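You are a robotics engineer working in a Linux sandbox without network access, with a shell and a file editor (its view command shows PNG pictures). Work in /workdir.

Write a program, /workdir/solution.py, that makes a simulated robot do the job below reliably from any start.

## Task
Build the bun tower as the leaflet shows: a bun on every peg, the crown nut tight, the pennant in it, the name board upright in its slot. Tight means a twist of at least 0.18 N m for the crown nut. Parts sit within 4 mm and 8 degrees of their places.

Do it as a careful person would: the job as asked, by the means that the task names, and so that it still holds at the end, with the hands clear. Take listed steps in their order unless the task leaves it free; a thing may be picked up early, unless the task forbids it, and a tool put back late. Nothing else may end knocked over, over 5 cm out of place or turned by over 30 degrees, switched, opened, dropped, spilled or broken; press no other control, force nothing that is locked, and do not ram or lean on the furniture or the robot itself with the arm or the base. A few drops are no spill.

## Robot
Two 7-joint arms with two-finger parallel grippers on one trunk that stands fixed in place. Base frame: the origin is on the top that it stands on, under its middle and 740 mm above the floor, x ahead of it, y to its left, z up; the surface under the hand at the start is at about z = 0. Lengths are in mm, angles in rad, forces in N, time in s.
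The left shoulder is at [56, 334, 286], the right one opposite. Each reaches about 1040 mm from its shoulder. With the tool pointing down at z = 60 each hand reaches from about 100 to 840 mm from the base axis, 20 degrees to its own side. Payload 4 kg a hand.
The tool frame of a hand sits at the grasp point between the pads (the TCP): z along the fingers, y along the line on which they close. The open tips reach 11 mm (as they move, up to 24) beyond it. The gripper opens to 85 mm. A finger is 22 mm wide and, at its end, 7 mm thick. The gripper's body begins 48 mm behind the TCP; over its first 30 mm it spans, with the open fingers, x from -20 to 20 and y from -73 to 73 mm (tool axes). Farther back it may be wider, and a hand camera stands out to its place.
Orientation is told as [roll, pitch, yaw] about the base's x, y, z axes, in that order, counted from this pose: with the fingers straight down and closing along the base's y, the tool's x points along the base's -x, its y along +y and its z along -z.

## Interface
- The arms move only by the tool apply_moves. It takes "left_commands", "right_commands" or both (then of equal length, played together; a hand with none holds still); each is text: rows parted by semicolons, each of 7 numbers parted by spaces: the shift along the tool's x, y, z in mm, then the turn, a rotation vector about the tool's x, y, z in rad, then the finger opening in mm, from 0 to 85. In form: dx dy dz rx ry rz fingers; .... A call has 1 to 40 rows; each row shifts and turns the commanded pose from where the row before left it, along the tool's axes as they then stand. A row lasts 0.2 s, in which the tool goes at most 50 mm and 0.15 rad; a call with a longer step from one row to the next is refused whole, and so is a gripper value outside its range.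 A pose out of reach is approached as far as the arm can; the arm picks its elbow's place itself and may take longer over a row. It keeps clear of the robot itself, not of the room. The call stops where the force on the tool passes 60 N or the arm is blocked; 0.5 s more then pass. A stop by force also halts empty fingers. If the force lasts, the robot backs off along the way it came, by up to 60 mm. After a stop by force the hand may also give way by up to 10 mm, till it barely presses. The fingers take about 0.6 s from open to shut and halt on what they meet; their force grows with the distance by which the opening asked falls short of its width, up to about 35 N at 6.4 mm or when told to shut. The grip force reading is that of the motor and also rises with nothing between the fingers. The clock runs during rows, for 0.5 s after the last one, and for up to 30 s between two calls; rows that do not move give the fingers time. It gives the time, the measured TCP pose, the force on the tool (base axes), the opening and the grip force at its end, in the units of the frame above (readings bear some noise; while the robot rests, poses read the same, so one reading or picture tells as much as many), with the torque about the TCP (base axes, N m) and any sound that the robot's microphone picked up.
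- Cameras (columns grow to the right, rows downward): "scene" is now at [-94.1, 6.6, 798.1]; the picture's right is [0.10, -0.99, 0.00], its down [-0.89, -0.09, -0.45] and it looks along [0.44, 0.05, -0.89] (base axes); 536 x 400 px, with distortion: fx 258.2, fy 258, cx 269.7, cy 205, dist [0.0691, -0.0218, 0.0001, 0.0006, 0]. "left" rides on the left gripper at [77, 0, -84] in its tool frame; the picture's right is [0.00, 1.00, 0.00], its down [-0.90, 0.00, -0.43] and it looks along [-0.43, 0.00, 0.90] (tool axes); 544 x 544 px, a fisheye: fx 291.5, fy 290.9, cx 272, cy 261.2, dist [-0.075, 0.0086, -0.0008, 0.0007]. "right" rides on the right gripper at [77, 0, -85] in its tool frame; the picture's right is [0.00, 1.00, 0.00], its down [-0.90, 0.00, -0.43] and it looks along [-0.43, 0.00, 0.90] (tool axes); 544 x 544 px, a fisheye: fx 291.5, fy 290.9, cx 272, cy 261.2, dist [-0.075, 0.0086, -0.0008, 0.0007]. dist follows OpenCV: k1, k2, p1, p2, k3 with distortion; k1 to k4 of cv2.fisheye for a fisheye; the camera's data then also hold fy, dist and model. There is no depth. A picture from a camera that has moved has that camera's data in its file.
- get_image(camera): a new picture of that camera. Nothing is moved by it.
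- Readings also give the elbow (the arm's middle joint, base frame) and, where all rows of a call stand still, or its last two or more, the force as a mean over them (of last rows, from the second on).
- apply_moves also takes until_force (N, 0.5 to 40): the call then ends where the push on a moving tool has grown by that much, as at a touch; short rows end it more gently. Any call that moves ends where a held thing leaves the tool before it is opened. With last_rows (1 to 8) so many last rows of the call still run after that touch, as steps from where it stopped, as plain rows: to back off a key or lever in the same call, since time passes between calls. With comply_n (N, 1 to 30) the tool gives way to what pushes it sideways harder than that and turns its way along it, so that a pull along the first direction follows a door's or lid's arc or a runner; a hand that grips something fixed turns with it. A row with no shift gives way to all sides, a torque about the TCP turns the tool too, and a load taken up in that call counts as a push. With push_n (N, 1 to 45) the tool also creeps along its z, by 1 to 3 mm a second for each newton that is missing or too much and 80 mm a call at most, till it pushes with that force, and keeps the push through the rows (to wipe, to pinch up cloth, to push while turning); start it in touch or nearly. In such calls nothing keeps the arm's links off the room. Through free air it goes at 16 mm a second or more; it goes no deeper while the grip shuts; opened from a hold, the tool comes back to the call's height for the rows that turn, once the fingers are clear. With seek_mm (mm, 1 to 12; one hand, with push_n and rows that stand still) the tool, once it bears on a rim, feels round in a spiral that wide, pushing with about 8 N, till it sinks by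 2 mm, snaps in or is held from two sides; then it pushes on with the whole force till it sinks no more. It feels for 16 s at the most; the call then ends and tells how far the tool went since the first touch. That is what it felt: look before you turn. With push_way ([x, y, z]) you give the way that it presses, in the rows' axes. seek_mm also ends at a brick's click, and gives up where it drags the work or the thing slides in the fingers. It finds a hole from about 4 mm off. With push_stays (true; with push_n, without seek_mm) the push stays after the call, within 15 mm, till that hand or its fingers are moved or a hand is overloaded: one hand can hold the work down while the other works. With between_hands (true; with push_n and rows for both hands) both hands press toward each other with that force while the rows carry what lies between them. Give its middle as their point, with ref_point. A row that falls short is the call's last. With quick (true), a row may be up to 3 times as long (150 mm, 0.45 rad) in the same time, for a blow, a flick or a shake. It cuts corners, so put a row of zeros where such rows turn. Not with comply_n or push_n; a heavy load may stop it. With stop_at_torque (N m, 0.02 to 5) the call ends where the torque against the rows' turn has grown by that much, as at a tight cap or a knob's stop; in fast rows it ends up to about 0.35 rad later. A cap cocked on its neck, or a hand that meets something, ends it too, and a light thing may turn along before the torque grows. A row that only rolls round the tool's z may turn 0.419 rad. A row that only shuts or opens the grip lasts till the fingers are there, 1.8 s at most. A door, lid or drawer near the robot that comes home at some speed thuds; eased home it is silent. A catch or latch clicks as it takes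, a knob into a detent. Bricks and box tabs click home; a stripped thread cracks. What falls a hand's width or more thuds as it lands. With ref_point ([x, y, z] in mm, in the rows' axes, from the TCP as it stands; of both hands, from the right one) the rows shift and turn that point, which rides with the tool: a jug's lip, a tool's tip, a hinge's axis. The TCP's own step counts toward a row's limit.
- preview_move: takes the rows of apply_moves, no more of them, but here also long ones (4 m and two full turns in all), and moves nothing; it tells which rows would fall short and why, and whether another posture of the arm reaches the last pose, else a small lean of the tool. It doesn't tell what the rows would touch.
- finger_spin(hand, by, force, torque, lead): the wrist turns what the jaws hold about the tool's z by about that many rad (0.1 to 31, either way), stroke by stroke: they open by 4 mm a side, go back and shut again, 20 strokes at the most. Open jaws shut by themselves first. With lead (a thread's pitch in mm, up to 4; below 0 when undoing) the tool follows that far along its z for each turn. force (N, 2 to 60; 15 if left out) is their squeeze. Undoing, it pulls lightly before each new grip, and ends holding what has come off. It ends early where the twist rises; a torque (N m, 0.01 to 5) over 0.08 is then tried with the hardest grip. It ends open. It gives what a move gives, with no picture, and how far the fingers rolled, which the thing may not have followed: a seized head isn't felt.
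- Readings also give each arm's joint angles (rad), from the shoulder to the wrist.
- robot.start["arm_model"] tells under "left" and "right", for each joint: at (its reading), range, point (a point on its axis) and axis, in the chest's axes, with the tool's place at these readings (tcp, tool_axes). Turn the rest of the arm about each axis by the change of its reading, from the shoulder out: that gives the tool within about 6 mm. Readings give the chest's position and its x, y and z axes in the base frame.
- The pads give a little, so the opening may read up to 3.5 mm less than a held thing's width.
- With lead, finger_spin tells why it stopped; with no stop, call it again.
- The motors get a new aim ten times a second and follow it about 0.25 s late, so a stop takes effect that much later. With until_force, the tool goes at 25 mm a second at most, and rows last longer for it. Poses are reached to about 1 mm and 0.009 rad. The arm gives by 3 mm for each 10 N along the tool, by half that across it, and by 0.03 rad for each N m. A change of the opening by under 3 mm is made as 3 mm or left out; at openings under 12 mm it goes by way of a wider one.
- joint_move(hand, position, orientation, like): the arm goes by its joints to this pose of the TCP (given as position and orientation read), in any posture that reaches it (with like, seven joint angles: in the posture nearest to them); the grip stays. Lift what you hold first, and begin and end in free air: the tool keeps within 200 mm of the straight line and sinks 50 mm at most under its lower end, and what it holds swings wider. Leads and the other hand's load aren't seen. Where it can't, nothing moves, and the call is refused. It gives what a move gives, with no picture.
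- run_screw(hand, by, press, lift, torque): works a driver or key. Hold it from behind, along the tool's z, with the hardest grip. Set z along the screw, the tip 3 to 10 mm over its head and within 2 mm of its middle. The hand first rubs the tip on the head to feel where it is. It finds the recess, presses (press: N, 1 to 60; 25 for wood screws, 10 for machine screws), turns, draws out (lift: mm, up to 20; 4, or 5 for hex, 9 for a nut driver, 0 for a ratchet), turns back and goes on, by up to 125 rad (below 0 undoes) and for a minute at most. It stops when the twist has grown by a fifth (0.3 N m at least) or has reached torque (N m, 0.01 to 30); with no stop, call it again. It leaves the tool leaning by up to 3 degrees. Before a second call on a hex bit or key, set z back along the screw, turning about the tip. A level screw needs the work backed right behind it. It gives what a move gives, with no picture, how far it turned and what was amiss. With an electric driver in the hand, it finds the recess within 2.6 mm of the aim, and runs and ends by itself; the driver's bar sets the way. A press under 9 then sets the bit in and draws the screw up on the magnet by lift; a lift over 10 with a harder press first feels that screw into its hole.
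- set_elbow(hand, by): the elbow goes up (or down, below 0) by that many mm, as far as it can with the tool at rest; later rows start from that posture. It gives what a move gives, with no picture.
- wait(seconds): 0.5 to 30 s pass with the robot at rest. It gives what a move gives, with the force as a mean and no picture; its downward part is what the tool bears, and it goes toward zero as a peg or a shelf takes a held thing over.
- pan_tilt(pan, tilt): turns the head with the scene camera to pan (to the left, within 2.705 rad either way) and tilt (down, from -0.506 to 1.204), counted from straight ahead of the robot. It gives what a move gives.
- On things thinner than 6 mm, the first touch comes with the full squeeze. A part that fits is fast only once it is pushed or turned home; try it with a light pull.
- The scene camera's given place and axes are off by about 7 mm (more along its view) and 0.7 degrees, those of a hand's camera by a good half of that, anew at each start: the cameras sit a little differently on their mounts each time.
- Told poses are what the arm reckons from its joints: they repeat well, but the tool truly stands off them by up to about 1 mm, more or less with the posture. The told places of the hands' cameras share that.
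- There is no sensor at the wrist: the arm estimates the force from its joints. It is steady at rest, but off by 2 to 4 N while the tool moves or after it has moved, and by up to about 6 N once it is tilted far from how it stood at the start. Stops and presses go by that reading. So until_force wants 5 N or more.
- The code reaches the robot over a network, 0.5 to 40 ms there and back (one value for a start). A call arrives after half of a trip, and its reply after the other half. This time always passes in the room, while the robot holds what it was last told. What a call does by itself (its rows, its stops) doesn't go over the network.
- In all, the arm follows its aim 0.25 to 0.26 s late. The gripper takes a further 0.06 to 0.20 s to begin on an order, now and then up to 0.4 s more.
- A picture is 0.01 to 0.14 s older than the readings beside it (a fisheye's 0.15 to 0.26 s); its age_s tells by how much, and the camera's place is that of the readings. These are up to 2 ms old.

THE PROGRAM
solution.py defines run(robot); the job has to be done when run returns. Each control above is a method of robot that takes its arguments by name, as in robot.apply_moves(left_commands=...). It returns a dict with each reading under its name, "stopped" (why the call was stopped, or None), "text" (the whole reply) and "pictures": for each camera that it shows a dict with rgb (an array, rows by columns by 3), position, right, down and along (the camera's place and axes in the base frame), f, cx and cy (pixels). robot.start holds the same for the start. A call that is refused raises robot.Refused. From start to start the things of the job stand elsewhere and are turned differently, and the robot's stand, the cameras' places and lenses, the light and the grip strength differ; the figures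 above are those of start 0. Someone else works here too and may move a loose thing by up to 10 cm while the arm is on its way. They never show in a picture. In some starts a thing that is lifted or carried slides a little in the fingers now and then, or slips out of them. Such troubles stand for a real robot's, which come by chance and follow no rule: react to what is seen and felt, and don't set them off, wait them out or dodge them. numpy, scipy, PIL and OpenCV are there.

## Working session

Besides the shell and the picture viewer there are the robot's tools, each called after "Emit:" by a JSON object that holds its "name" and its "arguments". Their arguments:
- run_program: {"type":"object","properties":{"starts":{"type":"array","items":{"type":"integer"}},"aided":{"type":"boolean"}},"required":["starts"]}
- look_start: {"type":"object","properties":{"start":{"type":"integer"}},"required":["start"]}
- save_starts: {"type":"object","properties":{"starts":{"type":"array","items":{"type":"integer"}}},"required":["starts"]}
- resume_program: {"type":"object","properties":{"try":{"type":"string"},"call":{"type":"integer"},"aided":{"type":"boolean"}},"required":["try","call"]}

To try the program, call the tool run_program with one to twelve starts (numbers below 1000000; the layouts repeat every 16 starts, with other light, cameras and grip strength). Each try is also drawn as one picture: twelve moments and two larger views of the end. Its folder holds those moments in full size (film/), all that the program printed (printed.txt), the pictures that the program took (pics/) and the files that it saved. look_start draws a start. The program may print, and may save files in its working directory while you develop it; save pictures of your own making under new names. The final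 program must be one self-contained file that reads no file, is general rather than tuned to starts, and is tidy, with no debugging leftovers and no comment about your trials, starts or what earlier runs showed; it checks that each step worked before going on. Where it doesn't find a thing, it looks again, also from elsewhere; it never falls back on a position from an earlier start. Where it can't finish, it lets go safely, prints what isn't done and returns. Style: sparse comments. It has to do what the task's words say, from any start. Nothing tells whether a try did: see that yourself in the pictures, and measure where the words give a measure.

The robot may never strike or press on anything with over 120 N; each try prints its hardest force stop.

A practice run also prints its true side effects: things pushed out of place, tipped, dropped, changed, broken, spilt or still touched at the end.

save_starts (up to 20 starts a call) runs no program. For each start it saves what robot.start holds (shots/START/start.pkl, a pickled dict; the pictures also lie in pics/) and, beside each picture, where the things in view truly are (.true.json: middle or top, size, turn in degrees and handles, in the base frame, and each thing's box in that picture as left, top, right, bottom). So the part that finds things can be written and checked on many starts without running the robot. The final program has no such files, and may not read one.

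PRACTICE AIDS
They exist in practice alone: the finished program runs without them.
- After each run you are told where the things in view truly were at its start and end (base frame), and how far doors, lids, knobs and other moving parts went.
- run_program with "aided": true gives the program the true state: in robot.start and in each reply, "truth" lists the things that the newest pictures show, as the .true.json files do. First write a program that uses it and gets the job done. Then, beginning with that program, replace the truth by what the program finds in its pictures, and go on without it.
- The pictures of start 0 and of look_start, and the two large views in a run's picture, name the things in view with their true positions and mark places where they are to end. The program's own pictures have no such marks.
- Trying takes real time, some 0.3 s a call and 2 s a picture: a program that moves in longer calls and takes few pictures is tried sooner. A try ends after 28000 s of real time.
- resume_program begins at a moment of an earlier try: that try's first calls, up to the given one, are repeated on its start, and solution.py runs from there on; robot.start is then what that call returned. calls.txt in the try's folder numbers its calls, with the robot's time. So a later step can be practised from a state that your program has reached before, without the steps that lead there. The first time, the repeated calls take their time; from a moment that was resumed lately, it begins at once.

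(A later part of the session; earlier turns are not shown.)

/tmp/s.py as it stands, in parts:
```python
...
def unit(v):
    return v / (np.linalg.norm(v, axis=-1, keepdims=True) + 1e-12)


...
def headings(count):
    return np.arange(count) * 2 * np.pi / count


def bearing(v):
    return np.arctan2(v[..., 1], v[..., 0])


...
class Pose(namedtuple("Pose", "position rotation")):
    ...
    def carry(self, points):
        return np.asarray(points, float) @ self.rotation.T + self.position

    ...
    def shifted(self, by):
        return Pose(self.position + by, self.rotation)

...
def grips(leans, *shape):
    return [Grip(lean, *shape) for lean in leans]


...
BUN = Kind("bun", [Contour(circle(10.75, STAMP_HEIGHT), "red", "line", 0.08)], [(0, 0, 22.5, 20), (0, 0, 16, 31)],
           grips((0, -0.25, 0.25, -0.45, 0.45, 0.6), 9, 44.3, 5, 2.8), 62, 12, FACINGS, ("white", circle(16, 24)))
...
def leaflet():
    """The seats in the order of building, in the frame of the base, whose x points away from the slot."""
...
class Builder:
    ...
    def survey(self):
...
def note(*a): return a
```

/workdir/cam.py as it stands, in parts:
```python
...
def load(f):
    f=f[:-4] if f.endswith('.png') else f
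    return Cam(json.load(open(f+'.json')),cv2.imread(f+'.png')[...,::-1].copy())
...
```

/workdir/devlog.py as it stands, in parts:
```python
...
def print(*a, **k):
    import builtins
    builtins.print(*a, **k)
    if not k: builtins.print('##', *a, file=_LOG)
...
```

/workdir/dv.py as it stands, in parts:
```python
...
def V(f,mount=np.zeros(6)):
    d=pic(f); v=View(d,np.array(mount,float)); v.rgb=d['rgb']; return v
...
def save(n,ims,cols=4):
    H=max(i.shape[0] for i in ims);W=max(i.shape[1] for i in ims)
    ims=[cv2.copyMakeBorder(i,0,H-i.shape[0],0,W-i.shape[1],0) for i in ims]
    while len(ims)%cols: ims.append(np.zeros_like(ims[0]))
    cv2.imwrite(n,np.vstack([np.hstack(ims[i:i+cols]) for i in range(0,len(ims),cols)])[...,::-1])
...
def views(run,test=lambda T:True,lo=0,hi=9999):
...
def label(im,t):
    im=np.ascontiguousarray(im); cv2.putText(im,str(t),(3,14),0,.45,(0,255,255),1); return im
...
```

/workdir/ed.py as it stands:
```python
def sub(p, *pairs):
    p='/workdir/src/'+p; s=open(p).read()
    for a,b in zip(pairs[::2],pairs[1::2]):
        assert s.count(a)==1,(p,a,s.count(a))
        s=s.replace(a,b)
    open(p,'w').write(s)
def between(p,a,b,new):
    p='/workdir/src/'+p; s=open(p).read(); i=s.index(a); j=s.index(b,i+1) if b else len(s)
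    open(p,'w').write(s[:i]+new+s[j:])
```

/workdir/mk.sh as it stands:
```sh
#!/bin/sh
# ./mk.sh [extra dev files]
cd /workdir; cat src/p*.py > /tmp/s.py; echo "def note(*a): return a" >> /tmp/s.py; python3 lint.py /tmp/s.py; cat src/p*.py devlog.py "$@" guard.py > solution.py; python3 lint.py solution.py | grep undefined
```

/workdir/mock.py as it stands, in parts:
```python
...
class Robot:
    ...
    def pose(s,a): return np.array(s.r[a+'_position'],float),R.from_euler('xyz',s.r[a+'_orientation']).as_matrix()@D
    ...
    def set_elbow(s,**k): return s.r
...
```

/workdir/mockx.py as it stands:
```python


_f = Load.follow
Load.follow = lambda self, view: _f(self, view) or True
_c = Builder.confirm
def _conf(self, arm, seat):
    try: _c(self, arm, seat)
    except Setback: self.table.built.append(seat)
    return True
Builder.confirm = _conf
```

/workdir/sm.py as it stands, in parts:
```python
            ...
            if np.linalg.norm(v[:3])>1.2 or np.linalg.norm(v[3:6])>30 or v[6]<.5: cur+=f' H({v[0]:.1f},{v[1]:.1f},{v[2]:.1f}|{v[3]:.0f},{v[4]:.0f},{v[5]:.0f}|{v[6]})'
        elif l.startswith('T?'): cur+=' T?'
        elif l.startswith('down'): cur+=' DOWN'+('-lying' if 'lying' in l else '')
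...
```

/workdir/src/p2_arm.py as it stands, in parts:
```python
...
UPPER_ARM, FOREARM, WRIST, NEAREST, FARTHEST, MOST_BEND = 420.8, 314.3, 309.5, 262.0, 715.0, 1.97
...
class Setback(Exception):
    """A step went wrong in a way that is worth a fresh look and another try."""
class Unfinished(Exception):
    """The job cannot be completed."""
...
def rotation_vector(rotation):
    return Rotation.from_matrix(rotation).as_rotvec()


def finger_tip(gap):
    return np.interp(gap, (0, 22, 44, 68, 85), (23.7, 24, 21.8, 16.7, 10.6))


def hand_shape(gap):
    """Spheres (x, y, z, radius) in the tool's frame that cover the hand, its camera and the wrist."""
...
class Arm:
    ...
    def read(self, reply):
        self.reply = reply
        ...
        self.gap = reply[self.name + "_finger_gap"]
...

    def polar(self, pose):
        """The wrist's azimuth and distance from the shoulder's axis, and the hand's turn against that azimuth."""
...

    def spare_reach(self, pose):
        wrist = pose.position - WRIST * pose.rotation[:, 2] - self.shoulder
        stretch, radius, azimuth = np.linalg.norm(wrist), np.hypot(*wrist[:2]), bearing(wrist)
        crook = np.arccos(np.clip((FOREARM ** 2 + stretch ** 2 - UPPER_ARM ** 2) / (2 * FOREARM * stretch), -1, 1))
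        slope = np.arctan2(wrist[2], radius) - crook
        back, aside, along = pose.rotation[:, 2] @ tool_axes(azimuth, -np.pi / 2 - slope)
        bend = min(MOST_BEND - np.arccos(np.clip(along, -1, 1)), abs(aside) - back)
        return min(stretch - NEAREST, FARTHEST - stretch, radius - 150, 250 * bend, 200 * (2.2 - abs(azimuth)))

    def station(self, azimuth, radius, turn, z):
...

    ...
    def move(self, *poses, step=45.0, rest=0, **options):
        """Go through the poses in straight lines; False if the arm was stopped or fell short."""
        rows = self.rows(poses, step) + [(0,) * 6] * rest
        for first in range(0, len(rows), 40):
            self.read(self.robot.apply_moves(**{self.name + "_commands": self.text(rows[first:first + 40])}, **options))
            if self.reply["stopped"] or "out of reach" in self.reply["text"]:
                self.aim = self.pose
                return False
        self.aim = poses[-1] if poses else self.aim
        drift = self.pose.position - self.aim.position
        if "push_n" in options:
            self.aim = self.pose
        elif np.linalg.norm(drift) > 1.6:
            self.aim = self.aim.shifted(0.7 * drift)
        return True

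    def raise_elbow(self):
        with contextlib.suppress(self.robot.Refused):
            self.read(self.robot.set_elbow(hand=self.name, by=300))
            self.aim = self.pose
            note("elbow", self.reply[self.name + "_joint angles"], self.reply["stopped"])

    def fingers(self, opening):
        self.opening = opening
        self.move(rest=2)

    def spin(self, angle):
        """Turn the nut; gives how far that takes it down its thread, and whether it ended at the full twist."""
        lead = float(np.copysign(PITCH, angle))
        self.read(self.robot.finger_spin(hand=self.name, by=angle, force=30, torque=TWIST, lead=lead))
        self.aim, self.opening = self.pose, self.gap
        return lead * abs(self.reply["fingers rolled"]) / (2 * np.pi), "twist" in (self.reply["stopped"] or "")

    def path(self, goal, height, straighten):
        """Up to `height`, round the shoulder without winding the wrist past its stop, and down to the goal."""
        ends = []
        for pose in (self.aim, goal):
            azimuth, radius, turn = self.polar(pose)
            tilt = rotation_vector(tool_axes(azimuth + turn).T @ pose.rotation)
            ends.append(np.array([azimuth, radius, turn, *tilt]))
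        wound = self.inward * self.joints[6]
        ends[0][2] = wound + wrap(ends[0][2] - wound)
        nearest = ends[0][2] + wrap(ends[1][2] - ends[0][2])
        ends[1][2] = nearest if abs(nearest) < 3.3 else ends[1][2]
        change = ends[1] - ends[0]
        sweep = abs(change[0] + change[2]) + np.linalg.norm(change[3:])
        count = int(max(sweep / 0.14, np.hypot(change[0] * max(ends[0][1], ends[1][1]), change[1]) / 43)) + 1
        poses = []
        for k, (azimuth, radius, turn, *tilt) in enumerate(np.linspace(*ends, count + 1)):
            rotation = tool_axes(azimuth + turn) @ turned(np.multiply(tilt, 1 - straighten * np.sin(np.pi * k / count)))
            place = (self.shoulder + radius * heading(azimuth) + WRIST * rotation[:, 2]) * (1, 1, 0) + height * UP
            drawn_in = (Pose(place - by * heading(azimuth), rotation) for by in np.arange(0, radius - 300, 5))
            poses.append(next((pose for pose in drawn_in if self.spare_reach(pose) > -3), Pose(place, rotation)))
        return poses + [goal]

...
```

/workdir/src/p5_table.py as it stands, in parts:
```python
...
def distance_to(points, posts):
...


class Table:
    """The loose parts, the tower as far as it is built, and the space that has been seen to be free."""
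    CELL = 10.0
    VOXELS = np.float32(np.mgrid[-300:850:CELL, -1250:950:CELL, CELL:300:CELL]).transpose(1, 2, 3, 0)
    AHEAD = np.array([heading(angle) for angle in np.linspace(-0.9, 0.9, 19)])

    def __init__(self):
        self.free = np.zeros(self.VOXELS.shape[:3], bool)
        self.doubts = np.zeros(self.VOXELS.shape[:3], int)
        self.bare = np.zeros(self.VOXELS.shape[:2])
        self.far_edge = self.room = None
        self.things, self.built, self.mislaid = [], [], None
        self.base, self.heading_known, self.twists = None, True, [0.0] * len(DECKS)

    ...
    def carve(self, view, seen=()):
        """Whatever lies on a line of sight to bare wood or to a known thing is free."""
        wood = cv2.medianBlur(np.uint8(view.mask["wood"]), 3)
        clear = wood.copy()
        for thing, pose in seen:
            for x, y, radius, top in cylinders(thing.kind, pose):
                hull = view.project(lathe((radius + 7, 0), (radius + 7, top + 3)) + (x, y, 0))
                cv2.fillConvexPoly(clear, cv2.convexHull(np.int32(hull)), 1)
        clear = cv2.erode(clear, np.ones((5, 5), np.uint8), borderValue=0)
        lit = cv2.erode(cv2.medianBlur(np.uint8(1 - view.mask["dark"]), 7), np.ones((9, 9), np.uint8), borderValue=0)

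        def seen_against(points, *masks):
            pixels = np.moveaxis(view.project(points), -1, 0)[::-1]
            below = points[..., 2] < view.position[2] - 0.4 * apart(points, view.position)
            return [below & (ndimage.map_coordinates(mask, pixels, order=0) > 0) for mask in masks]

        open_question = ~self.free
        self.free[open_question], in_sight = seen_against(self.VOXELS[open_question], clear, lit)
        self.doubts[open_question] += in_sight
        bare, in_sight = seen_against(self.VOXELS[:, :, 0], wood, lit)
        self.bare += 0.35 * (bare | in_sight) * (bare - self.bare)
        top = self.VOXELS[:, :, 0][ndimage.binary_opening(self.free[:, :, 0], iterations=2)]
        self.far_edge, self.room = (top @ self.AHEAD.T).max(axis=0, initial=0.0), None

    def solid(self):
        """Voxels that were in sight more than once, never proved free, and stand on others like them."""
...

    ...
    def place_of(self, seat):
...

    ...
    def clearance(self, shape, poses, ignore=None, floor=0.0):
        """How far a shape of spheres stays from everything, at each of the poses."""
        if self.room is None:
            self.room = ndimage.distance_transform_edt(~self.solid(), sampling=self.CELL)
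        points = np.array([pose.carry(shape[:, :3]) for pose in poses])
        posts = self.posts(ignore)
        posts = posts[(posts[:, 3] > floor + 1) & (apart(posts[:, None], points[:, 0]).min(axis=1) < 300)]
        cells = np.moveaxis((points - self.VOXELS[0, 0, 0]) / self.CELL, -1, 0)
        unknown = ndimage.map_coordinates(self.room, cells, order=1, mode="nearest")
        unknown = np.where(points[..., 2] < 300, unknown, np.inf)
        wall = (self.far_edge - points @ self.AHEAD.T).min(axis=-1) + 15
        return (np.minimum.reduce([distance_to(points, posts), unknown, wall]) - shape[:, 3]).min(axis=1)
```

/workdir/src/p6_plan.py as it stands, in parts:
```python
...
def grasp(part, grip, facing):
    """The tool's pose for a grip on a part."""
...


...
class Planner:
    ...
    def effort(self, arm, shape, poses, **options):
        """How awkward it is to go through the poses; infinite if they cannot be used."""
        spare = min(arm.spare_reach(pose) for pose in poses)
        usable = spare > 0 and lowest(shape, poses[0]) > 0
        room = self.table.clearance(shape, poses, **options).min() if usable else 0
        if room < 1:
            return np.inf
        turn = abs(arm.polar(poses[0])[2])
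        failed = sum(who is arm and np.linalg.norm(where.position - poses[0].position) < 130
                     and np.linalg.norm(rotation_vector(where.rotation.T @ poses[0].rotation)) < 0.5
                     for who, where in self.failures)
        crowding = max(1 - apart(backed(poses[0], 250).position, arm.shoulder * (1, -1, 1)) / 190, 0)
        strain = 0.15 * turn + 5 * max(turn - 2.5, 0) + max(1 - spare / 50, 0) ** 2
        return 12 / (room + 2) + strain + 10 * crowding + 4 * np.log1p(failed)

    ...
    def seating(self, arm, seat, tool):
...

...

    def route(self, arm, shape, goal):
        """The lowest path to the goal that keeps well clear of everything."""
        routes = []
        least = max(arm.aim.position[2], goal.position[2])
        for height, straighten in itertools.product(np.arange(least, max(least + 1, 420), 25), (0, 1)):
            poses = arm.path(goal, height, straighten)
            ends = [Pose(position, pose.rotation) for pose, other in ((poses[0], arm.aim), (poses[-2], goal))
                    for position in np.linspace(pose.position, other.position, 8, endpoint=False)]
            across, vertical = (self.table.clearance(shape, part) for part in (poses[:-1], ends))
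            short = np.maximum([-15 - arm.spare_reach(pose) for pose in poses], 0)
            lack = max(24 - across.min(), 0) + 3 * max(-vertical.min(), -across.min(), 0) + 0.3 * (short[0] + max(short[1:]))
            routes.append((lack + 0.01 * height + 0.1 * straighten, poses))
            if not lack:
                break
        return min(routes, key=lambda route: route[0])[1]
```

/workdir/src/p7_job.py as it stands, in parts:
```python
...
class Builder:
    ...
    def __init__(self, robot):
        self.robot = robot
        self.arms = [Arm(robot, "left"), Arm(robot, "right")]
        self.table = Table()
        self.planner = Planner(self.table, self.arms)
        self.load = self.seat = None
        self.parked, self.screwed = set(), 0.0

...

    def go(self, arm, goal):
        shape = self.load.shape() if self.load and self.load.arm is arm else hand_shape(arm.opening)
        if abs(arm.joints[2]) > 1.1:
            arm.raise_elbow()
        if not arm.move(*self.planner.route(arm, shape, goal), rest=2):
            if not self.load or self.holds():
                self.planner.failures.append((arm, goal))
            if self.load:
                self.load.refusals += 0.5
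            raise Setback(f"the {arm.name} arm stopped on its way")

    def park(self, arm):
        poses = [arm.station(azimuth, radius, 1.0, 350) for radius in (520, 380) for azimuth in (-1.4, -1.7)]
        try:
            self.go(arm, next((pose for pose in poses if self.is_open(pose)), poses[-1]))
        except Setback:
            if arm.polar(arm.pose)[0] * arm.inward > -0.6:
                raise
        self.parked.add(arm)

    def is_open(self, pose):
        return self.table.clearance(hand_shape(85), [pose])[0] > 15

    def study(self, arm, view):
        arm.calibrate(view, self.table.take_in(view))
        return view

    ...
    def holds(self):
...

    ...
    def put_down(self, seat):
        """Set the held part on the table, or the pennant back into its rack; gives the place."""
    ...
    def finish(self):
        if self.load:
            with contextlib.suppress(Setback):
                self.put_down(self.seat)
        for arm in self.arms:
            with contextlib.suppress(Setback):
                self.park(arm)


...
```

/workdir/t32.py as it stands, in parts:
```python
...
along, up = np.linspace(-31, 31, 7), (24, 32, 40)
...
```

View /tmp/m.png

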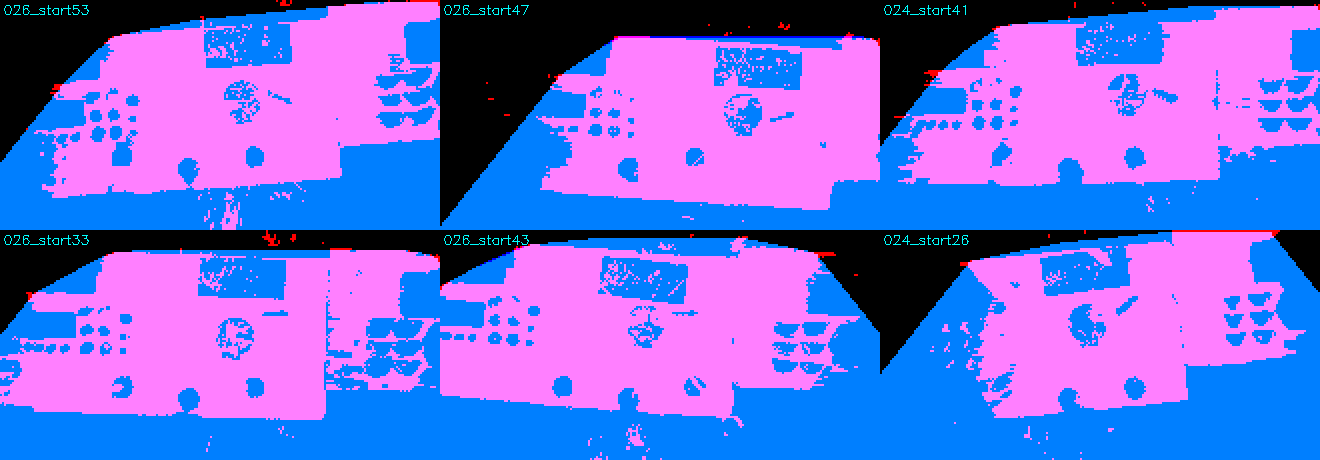

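```bash
cd /workdir && for d in keep/024* keep/026*; do echo -n "${d#keep/}: "; grep -B1 "^elbow" $d/log.txt | grep "^elbow" | head -7 | awk '{gsub(/[\[,]/,""); printf "(%.1f %.1f %.1f) ",$2,$3,$4}'; echo; done; grep " r \[" runs/026_start53/log.txt | awk '{n=split($0,a," q "); split(a[2],q," "); if (q[1]>1||q[1]<-1) print}' | sed 's/ err \[[^]]*\] \[[^]]*\] F \[[^]]*\]//' | cut -c1-70 | head -8; grep -B3 "^  339 l\|^  513 l" runs/026_start53/log.txt | sed 's/stops so far: [0-9]*, the hardest at [0-9]* N//' | cut -c1-250
```

```text
024_start17: (0.2 0.4 0.7) (-1.0 -0.1 0.9) (1.0 0.9 -0.3) 
024_start26: (-0.4 0.2 -0.5) (1.6 0.9 1.8) 
024_start37: (-0.9 0.2 -2.0) (-2.8 0.1 -2.3) (-3.0 -0.6 -2.4) (-2.4 -0.6 -3.0) (-3.1 -0.6 -1.5) (-2.7 -0.5 -2.6) (-1.8 0.1 -2.7) 
024_start38: (0.6 0.4 -0.3) 
024_start41: (0.8 0.3 0.2) (-0.8 0.3 0.7) 
024_start45: (0.7 0.6 -0.3) 
026_start32: (-0.1 0.3 -0.4) 
026_start33: (0.1 0.3 0.5) (-0.4 -0.2 1.2) 
026_start43: 
026_start46: (0.6 0.6 -0.3) 
026_start47: (-1.0 0.5 0.6) (-0.4 0.2 -1.7) (-1.8 0.1 -1.8) (-1.8 -0.2 -2.7) (-1.0 0.0 -2.8) (-0.9 0.2 1.0) (0.3 0.2 1.4) 
026_start53: (-1.3 0.1 -2.3) (-2.4 0.2 -2.1) (-3.0 -0.6 -2.4) (-2.4 -0.7 -3.1) (-3.1 -0.8 -1.6) (-3.1 -0.8 -1.6) (-3.1 -0.8 -1.6) 
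  902 r [ 277.3 -191.8  324.8] g 85.1 q -2.0 1.6 0.8  stops so far: 12
  912 r [ 315.6 -361.   324.8] g 85.1 q -2.1 1.3 -1.5  stops so far: 1
  918 r [ 379.7 -445.9  117.4] g 85.1 q -2.2 1.1 0.6  stops so far: 12
  922 r [ 367.8 -438.9   48.8] g 85.1 q -2.2 0.9 0.7  stops so far: 12
  924 r [ 367.8 -438.9   48.8] g 70.0 q -2.2 0.9 0.7  stops so far: 12
  926 r [ 367.8 -438.9  108.8] g 70.0 q -2.1 1.1 0.6  stops so far: 12
  934 r [448.5 -47.5  75.7] g 70.0 q -2.7 0.8 1.6  stops so far: 12, t
  938 r [448.5 -47.5  36.7] g 70.0 q -2.7 0.8 1.6  stops so far: 12, t
  322 r [ 148.4 -842.4  350. ] err [2. 0. 0.] [-1 -2  7] F [ 3.7 -0.1 -0.2] g 48.0 q 0.1 1.6 1.0  
  332 l [181.2 -86.1  95.7] err [ 12.  -19.5  85.6] [-109  -19   12] F [-1.1  1.7  1.7] g 62.7 q 0.3 0.8 0.2  
  look l [-0.8  1.1 -4.  -4.9 -1.3 -4.1]  8
  339 l [181.2 -85.7  25.7] err [  6.  -19.9  24.4] [-109  -20   14] F [-0.9  2.3  1.8] g 62.7 q 0.2 0.5 0.3  
--
  498 r [ 148.4 -842.4  350. ] err [ 3.2 -0.6  3.3] [-4  4 10] F [ 1.2  2.2 -0.7] g 47.5 q 0.7 1.6 1.2  
  508 l [316.7  79.7  94.4] err [30.2 -6.6 39.7] [-64   5  52] F [-2.1  1.7  1.5] g 62.5 q 0.3 0.4 -1.0  
  look l [-0.8  1.1 -4.1 -4.9 -1.2 -3.8]  4
  513 l [333.9  79.6  26.6] err [ 7.9 -8.3 12.3] [-64   5  52] F [-0.2  1.6  1.7] g 62.5 q 0.3 0.1 -1.0  
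```

```bash
cd /workdir
python3 - <<'E'
from ed import *
sub('p2_arm.py','''    def spare_reach(self, pose):
        wrist = pose.position - WRIST * pose.rotation[:, 2] - self.shoulder
        stretch, radius, azimuth = np.linalg.norm(wrist), np.hypot(*wrist[:2]), bearing(wrist)
        crook = np.arccos(np.clip((FOREARM ** 2 + stretch ** 2 - UPPER_ARM ** 2) / (2 * FOREARM * stretch), -1, 1))
        slope = np.arctan2(wrist[2], radius) - crook
''','''    def forearm(self, pose):
        """The wrist's distance from the shoulder and the forearm's slope, with the elbow up."""
        wrist = pose.position - WRIST * pose.rotation[:, 2] - self.shoulder
        stretch = np.linalg.norm(wrist)
        crook = np.arccos(np.clip((FOREARM ** 2 + stretch ** 2 - UPPER_ARM ** 2) / (2 * FOREARM * stretch), -1, 1))
        return stretch, np.arcsin(wrist[2] / stretch) - crook

    def spare_reach(self, pose):
        (azimuth, radius, _), (stretch, slope) = self.polar(pose), self.forearm(pose)
''','''        if "push_n" in options:
            self.aim = self.pose
        elif np.linalg.norm(drift) > 1.6:
            self.aim = self.aim.shifted(0.7 * drift)
        return True
''','''        astray = np.linalg.norm(drift) > 12 or np.linalg.norm(rotation_vector(self.pose.rotation.T @ self.aim.rotation)) > 0.05
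        if astray or "push_n" in options:
            self.aim = self.pose
        elif np.linalg.norm(drift) > 1.6:
            self.aim = self.aim.shifted(0.7 * drift)
        return not astray

    def has_struck(self):
        return any(words in (self.reply["stopped"] or "") for words in ("blocked", "passed its limit"))
''','''    def path(self, goal, height, straighten):''','''    def path(self, goal, height, straighten, fits):''',
'''next((pose for pose in drawn_in if self.spare_reach(pose) > -3), Pose''','''next(filter(fits, drawn_in), Pose''')
between('p2_arm.py','''    def raise_elbow(self):''','''    def fingers(''','''    def raise_elbow(self):
        """Undo a sideways lean of the elbow, but not where its highest place is behind the shoulder."""
        ahead = self.polar(self.pose)[1] - FOREARM * np.cos(self.forearm(self.pose)[1])
        if abs(self.joints[2]) > 0.9 and ahead > 80:
            with contextlib.suppress(self.robot.Refused):
                self.read(self.robot.set_elbow(hand=self.name, by=300))
                self.aim = self.pose
                note("elbow", self.reply[self.name + "_joint angles"], self.reply["stopped"])

    def unwind(self):
        """With the upper arm upright, turn the shoulder's first and third joints back against each other."""
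        like = [float(self.polar(self.pose)[0]), 0, 0, self.joints[3], 0, *self.joints[5:]]
        here = {key: list(self.reply[f"{self.name}_{key}"]) for key in ("position", "orientation")}
        with contextlib.suppress(self.robot.Refused):
            self.read(self.robot.joint_move(hand=self.name, like=like, **here))
            self.aim = self.pose
            note("unwind", like, self.reply["text"])

''')
sub('p5_table.py','''        wall = (self.far_edge - points @ self.AHEAD.T).min(axis=-1) + 15
        return (np.minimum.reduce([distance_to(points, posts), unknown, wall]) - shape[:, 3]).min(axis=1)
''','''        return (np.minimum.reduce([distance_to(points, posts), unknown, self.to_wall(points)]) - shape[:, 3]).min(axis=1)

    def to_wall(self, points):
        return (self.far_edge - points @ self.AHEAD.T).min(axis=-1) + 15
''')
between('p6_plan.py','''    def route(self''',None,'''    def route(self, arm, shape, goal):
        """The lowest path to the goal that keeps well clear of everything; None if every path would hit something."""
        def fits(pose):
            return arm.spare_reach(pose) > -3 and all(self.table.to_wall(pose.carry(shape[:, :3])) > shape[:, 3] + 25)

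        routes = []
        least = max(arm.aim.position[2], goal.position[2])
        tightest = min(self.table.clearance(shape, [arm.aim])[0], 0) - 3
        for height, straighten in itertools.product(np.arange(least, max(least + 1, 420), 25), (0, 1)):
            poses = arm.path(goal, height, straighten, fits)
            ends = [Pose(position, pose.rotation) for pose, other in ((poses[0], arm.aim), (poses[-2], goal))
                    for position in np.linspace(pose.position, other.position, 8, endpoint=False)]
            across, upright = (self.table.clearance(shape, part).min() for part in (poses[:-1], ends))
            short = np.maximum([-15 - arm.spare_reach(pose) for pose in poses], 0)
            lack = max(24 - across, 0) + 3 * max(-upright, -across, 0) + 0.3 * (short[0] + max(short[1:]))
            if min(across, upright + 10) > tightest:
                routes.append((lack + 0.01 * height + 0.1 * straighten, poses, across, upright, short.max(), height))
            if not lack:
                break
        if routes and min(r[0] for r in routes) > 5:
            note("route", np.array(min(routes, key=lambda route: route[0])[2:]))
        return min(routes, key=lambda route: route[0])[1] if routes else None


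''')
between('p7_job.py','''    def go(self''','''    def park(''','''    def go(self, arm, goal):
        arm.raise_elbow()
        if abs(arm.joints[2]) > 1.9:
            self.follow_route(arm, arm.station(np.clip(arm.polar(arm.aim)[0] * arm.inward, -1.2, 0.8), 312, 0, 360))
            arm.unwind()
        self.follow_route(arm, goal)

    def follow_route(self, arm, goal):
        shape = self.load.shape() if self.load and self.load.arm is arm else hand_shape(arm.opening)
        start, route = arm.aim, self.planner.route(arm, shape, goal)
        if route and arm.move(*route, rest=2):
            return
        if route and arm.has_struck():
            way = np.array([pose.position for pose in (start, *route)]) - arm.pose.position
            back = way[max(np.argmin(np.linalg.norm(way, axis=1)) - 1, 0)]
            arm.move(arm.pose.shifted(30 * unit(back)), step=15, rest=2)
            self.knocks += 1
            if self.knocks > 2:
                raise Unfinished("the hands keep meeting something that they do not see")
        if not self.load or self.holds():
            self.planner.failures.append((arm, goal))
        if self.load:
            self.load.refusals += 0.5
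        raise Setback(f"the {arm.name} arm " + ("stopped on its way" if route else "has no clear way"))

''')
sub('p7_job.py','self.parked, self.screwed = set(), 0.0','self.parked, self.screwed, self.knocks = set(), 0.0, 0',
'''            with contextlib.suppress(Setback):
                self.put_down(self.seat)''','''            with contextlib.suppress(Setback, Unfinished):
                self.put_down(self.seat)''','''            with contextlib.suppress(Setback):
                self.park(arm)''','''            with contextlib.suppress(Setback, Unfinished):
                self.park(arm)''')
E
./mk.sh mockx.py; for r in 026_start53 026_start47 026_start43; do python3 mock.py $r 200 | sort | uniq -c; grep ^route /tmp/mock/log.txt | xargs; done; ./mk.sh
```

```text
unused globals []
long lines [351] lines 1625
      1 enough
      3 name board: it is not where it was

      1 Not done: the bun could not be seated. Not on the tower: 12 x bun, 1 x wide tier, 1 x small tier, 1 x crown nut, 1 x pennant, 1 x name board
      5 bun: it is not where it was
Still running in the background as job /tmp/bash_jobs.1000/a22e08097e57 (pid 4256).
```

```bash
cd /workdir && tail -n +8 /tmp/bash_jobs.1000/a22e08097e57/stdout; ./mk.sh mockx.py; time python3 mock.py 026_start47 50 | sort | uniq -c; grep "^take\|^down\|^route\|^##" /tmp/mock/log.txt | head -12; grep "^take" keep/026_start47/log.txt | head -3
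```

```text
      1 The bun tower is built.
      1 bun: it is not where it was
      3 crown nut: it is not where it was
route [130.2 -3.6 0. 315. ] route [188.5 -8.5 0. 394.6] route [172.5 -2.8 0. 419.7] route [134. -5.3 0. 345.7]
unused globals []
long lines [351] lines 1625
unused globals []
long lines [351] lines 1625
      4 bun: it is not where it was
      1 enough
take bun [ 205.  -265.9    0. ] left -0.25 -1.57 12.6 
## bun: it is not where it was
take bun [ 457.3 -200.8    0. ] left -0.25 -1.05 12.6 
down [ 390. -200.    0.] 
take bun [ 457.2 -200.8    0. ] left -0.25 -1.05 12.6 
down [ -30. -140.    0.] 
take bun [ 340.9 -122.2    0. ] left 0 -1.05 12.2 
down [420. -80.   0.] 
take bun [ 457.2 -200.9    0. ] left -0.25 -1.05 12.6 
down [ 420. -200.    0.] 
take bun [ 457.2 -200.9    0. ] left -0.25 -1.05 12.6 
down [ 420. -200.    0.] 
take bun [ 306.9 -389.5    0. ] right -0.25 1.83 1.8 
take bun [ 163.1 -404.9    0. ] right 0.6 0.0 2.9 
take bun [ 249.8 -347.2    0. ] right 0.25 0.0 2.4 
real	4m55.184s
user	5m0.761s
sys	0m0.944s
```

```bash
cd /workdir && cat > dbg.py <<'E'


def run(robot):
    b = Builder(robot); b.survey(); T = b.table
    seat = next(leaflet()); target = T.place_of(seat); arm = b.arms[1]
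    print(T.base.position, T.base.yaw, [(t.kind.name[:3], t.pose.position[:2]) for t in T.things if t.kind is not BUN], len(b.planner.failures))
    for g in (BUN.grips[0], BUN.grips[4]):
        tools = [grasp(target, g, f) for f in headings(12)]
        print([round(b.planner.seating(arm, seat, t), 1) * 1.0 for t in tools].__repr__().replace('np.float64', ''))
        print(np.array([arm.spare_reach(t) for t in tools]), T.clearance(hand_shape(62), tools, floor=24))
    S = T.solid(); h = (S * np.arange(1, S.shape[2] + 1)).max(axis=2)
    cv2.imwrite('/tmp/m.png', cv2.resize(np.uint8(h * 8)[::-1, ::-1], None, fx=4, fy=4, interpolation=0))
E
./mk.sh dbg.py; python3 mock.py 026_start47 50; grep -c look /tmp/mock/log.txt; awk '/^take/{exit} /look/{n++} END{print n}' keep/026_start47/log.txt; ./mk.sh
```

```text
unused globals []
long lines [351] lines 1625
[ 283.7 -579.4    0. ] 0.027896544821457675 [('sma', array([ 293.5, -930.7])), ('pen', array([ 273.8, -817.7]))] 8
[inf, inf, inf, inf, inf, inf, inf, inf, inf, inf, inf, inf]
[117.3 117.3 117.3 117.3 117.3 117.3 117.3 117.3 117.3 117.3 117.3 117.3] [-24.  -24.  -16.1 -16.1 -16.1 -16.1 -18.4 -16.1 -16.1 -16.1 -16.1 -24. ]
[inf, inf, inf, inf, inf, inf, inf, inf, inf, inf, inf, inf]
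[216.8 187.5 120.7  48.1 -19.3 -57.9  28.9  99.6 169.7 224.5 197.2 193.1] [-48.  -47.9 -47.3 -15.  -15.2  -9.1 -42.1 -12.5 -20.9 -15.  -46.5 -48. ]
4
12
unused globals []
long lines [351] lines 1625
```

View /tmp/m.png

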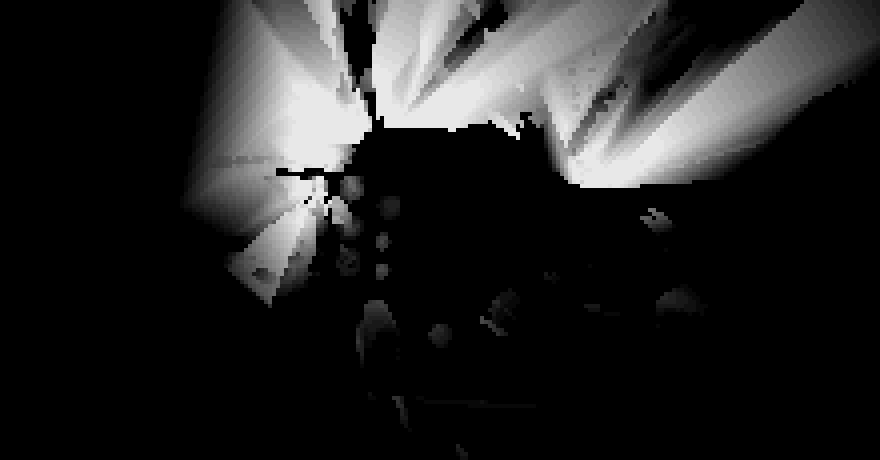

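```bash
cd /workdir && cat > dbg.py <<'E'


_r = Planner.route
def _route(self, arm, shape, goal):
    r = _r(self, arm, shape, goal)
    if r is None:
        P = arm.path(goal, max(arm.aim.position[2], goal.position[2]), 0, lambda p: True)
        W = lambda p: (self.table.to_wall(p.carry(shape[:, :3])) - shape[:, 3]).min()
        print('refused', arm.name, arm.aim.position, goal.position, self.table.clearance(shape, [arm.aim] + P[::3]), np.array([W(p) for p in P[::3]]))
    return r
Planner.route = _route
def run(robot):
    b = Builder(robot); b.survey(); print(len(b.planner.failures))
E
./mk.sh dbg.py; python3 mock.py 026_start47 50 | cut -c1-250; python3 - <<'E'
import pickle
for i in range(16):
    s=pickle.load(open(f'/workdir/shots/{i}/start.pkl','rb')); print(i,[round(x) for x in s['left_position']],[round(x) for x in s['right_position']],end=' | ')
E
```

```text
unused globals []
long lines [351] lines 1625
refused left [ 290.9 -118.6  143.3] [ 11.  706.8 350. ] [  86.6  308.3  245.6  140.2   19.5  -79.9 -150.9 -207.4 -233.6 -233.4 -209.  -180.8 -125.4] [ 358.   245.6  140.2   19.5  -79.9 -150.9 -207.4 -233.6 -233.4 -209.  -180.8 -125.4]
refused left [ 290.9 -118.6  143.3] [ 11.  706.8 350. ] [  86.6  308.3  245.6  140.2   19.5  -79.9 -150.9 -207.4 -233.6 -233.4 -209.  -180.8 -125.4] [ 358.   245.6  140.2   19.5  -79.9 -150.9 -207.4 -233.6 -233.4 -209.  -180.8 -125.4]
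refused left [ 290.9 -118.6  143.3] [ 11.  706.8 350. ] [  86.6  308.3  245.6  140.2   19.5  -79.9 -150.9 -207.4 -233.6 -233.4 -209.  -180.8 -125.4] [ 358.   245.6  140.2   19.5  -79.9 -150.9 -207.4 -233.6 -233.4 -209.  -180.8 -125.4]
refused left [ 290.9 -118.6  143.3] [ 11.  706.8 350. ] [  86.6  308.3  245.6  140.2   19.5  -79.9 -150.9 -207.4 -233.6 -233.4 -209.  -180.8 -125.4] [ 358.   245.6  140.2   19.5  -79.9 -150.9 -207.4 -233.6 -233.4 -209.  -180.8 -125.4]
refused left [ 290.9 -118.6  143.3] [ 11.  706.8 350. ] [  86.6  308.3  245.6  140.2   19.5  -79.9 -150.9 -207.4 -233.6 -233.4 -209.  -180.8 -125.4] [ 358.   245.6  140.2   19.5  -79.9 -150.9 -207.4 -233.6 -233.4 -209.  -180.8 -125.4]
refused left [ 290.9 -118.6  143.3] [ 11.  706.8 350. ] [  86.6  308.3  245.6  140.2   19.5  -79.9 -150.9 -207.4 -233.6 -233.4 -209.  -180.8 -125.4] [ 358.   245.6  140.2   19.5  -79.9 -150.9 -207.4 -233.6 -233.4 -209.  -180.8 -125.4]
refused left [ 290.9 -118.6  143.3] [ 11.  706.8 350. ] [  86.6  308.3  245.6  140.2   19.5  -79.9 -150.9 -207.4 -233.6 -233.4 -209.  -180.8 -125.4] [ 358.   245.6  140.2   19.5  -79.9 -150.9 -207.4 -233.6 -233.4 -209.  -180.8 -125.4]
refused left [ 290.9 -118.6  143.3] [ 11.  706.8 350. ] [  86.6  308.3  245.6  140.2   19.5  -79.9 -150.9 -207.4 -233.6 -233.4 -209.  -180.8 -125.4] [ 358.   245.6  140.2   19.5  -79.9 -150.9 -207.4 -233.6 -233.4 -209.  -180.8 -125.4]
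8
0 [457, 295, 333] [371, -59, 311] | 1 [444, 119, 276] [430, -333, 244] | 2 [429, 167, 343] [424, -178, 340] | 3 [428, 171, 296] [490, -236, 254] | 4 [491, 234, 255] [440, -134, 250] | 5 [375, -34, 261] [448, -529, 292] | 6 [393, 237, 353] [441, -132, 266] | 7 [485, 246, 300] [434, -150, 287] | 8 [395, 235, 336] [436, -145, 300] | 9 [453, -80, 329] [356, -485, 336] | 10 [455, 296, 264] [438, -137, 271] | 11 [530, 335, 249] [365, -90, 336] | 12 [511, 363, 269] [438, -139, 310] | 13 [485, 246, 335] [431, -161, 308] | 14 [400, 226, 291] [447, -110, 306] | 15 [544, -2, 302] [434, -553, 244] | 
```

```bash
cd /workdir && python3 - <<'E'
from ed import *
sub('p5_table.py','np.linspace(-0.9, 0.9, 19)','np.linspace(-0.5, 0.5, 21)',
'self.far_edge = self.room = None','self.wall = self.room = None',
'''        top = self.VOXELS[:, :, 0][ndimage.binary_opening(self.free[:, :, 0], iterations=2)]
        self.far_edge, self.room = (top @ self.AHEAD.T).max(axis=0, initial=0.0), None
''','''        self.wall, self.room = self.far_edge(), None

    def far_edge(self):
        """Normals and distances of three lines that run closely along the far edge of the table."""
        ahead = self.VOXELS[:, :, 0][ndimage.binary_opening(self.free[:, :, 0], iterations=2)] @ self.AHEAD.T
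        distances = ahead.max(axis=0, initial=0.0)
        first = np.argmax((ahead > distances - 80).sum(axis=0)[1:-1])
        return self.AHEAD[first:first + 3], distances[first:first + 3]
''','''        return (self.far_edge - points @ self.AHEAD.T).min(axis=-1) + 15
''','''        normals, distances = self.wall
        return (distances - points @ normals.T).min(axis=-1) + 5
''')
sub('p6_plan.py','''; None if every path would hit something."""''',''', else the best one, and whether it is clear."""''',
'''            if min(across, upright + 10) > tightest:
                routes.append((lack + 0.01 * height + 0.1 * straighten, poses, across, upright, short.max(), height))
''','''            routes.append((lack + 0.01 * height + 0.1 * straighten, poses, min(across, upright + 10) > tightest))
''','''        if routes and min(r[0] for r in routes) > 5:
            note("route", np.array(min(routes, key=lambda route: route[0])[2:]))
        return min(routes, key=lambda route: route[0])[1] if routes else None
''','''        return min(routes, key=lambda route: route[0])[1:]
''')
sub('p7_job.py','''        start, route = arm.aim, self.planner.route(arm, shape, goal)
        if route and arm.move(*route, rest=2):
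            return
        if route and arm.has_struck():''','''        start, (route, clear) = arm.aim, self.planner.route(arm, shape, goal)
        note("clear" if clear else "CREEP")
        if arm.move(*route, rest=2, **({} if clear else {"until_force": 12})):
            return
        if arm.has_struck():''','''f"the {arm.name} arm " + ("stopped on its way" if route else "has no clear way")''','''f"the {arm.name} arm stopped on its way"''')
sub('p2_arm.py','("blocked", "passed its limit")','("blocked", "force")','''        astray = np.linalg.norm(drift) > 12 or np.linalg.norm(rotation_vector(self.pose.rotation.T @ self.aim.rotation)) > 0.05
''','''        astray = np.linalg.norm(drift) > 12 or angle_between(self.pose, self.aim) > 0.05
''','''def finger_tip(''','''def angle_between(pose, other):
    return np.linalg.norm(rotation_vector(pose.rotation.T @ other.rotation))


def finger_tip(''')
sub('p6_plan.py','''                     and np.linalg.norm(rotation_vector(where.rotation.T @ poses[0].rotation)) < 0.5
                     for who, where in self.failures)''','''                     and angle_between(where, poses[0]) < 0.5 for who, where in self.failures)''')
s=open('sm.py').read().replace("        elif l.startswith('T?')","        elif l.startswith('CREEP'): cur+=' CREEP'\n        elif l.startswith('unwind'): cur+=' UNWIND'\n        elif l.startswith('T?')"); open('sm.py','w').write(s)
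E
cat > t35.py <<'E'
from dv import *
import gc,sys
ims=[]
for run in sorted(os.listdir('keep')):
    if run[:3] not in ('024','026','020'): continue
    T=Table(); T.carve(V(f'keep/{run}/pics/000_scene.png')); P=T.VOXELS[:,:,0]
    for i,v in enumerate(views(run,lambda T:T.position[2]>90,hi=45)):
        T.carve(v); gc.collect()
        if i==1: e0=T.to_wall(P)>0
    im=np.uint8(np.dstack([T.free[:,:,0],0.5*e0,T.to_wall(P)>0])*255)[::-1,::-1]
    ims.append(label(cv2.resize(im,None,fx=1.5,fy=1.5,interpolation=0),run))
save('/tmp/m.png',ims,4)
E
python3 t35.py
```

```text
(no output)
```

View /tmp/m.png

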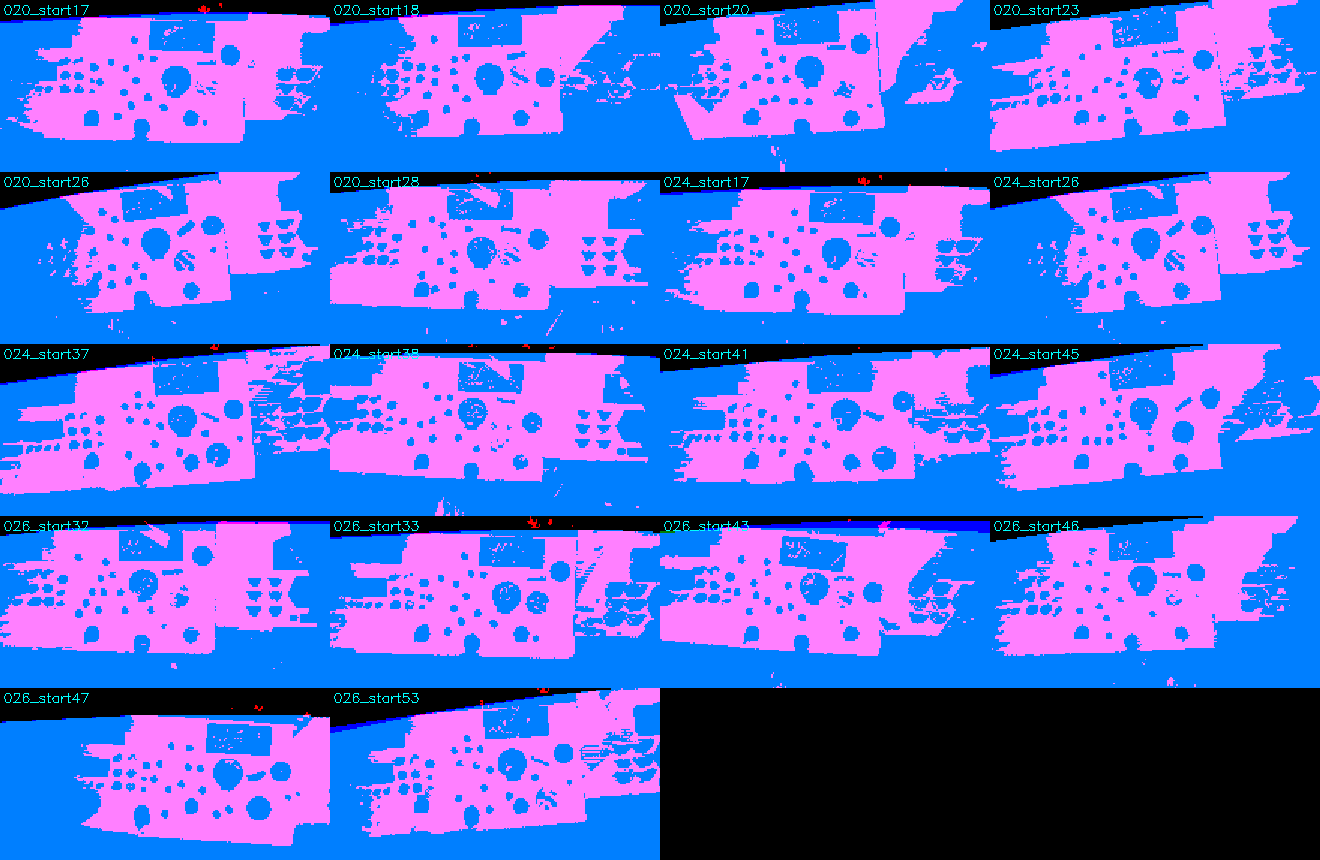

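```bash
cd /workdir && cat mk.sh && ls && wc -l src/*.py && ./mk.sh mockx.py
```

```text
#!/bin/sh
# ./mk.sh [extra dev files]
cd /workdir; cat src/p*.py > /tmp/s.py; echo "def note(*a): return a" >> /tmp/s.py; python3 lint.py /tmp/s.py; cat src/p*.py devlog.py "$@" guard.py > solution.py; python3 lint.py solution.py | grep undefined
ba.py
base0.py
cal0.pkl
cam.py
dbg.py
devlog.py
dv.py
ed.py
exp1.py
exp2.py
g.py
guard.py
keep
lint.py
mk.sh
mock.py
mockx.py
mont.py
pics
plan.py
runs
sab.py
shots
sm.py
solution.py
src
src_bak1
start0
t1.py
t10.py
t11.py
t12.py
t13.py
t14.py
t15.py
t16.py
t17.py
t18.py
t19.py
t2.py
t20.py
t21.py
t22.py
t23.py
t24.py
t25.py
t26.py
t27.py
t28.py
t29.py
t3.py
t30.py
t31.py
t32.py
t33.py
t34.py
t35.py
t4.py
t5.py
t6.py
t7.py
t8.py
t9.py
v
   74 src/p0_head.py
  166 src/p1_vision.py
  188 src/p2_arm.py
  107 src/p3_parts.py
  234 src/p4_find.py
  237 src/p5_table.py
  149 src/p6_plan.py
  477 src/p7_job.py
 1632 total
unused globals []
long lines [] lines 1633
```

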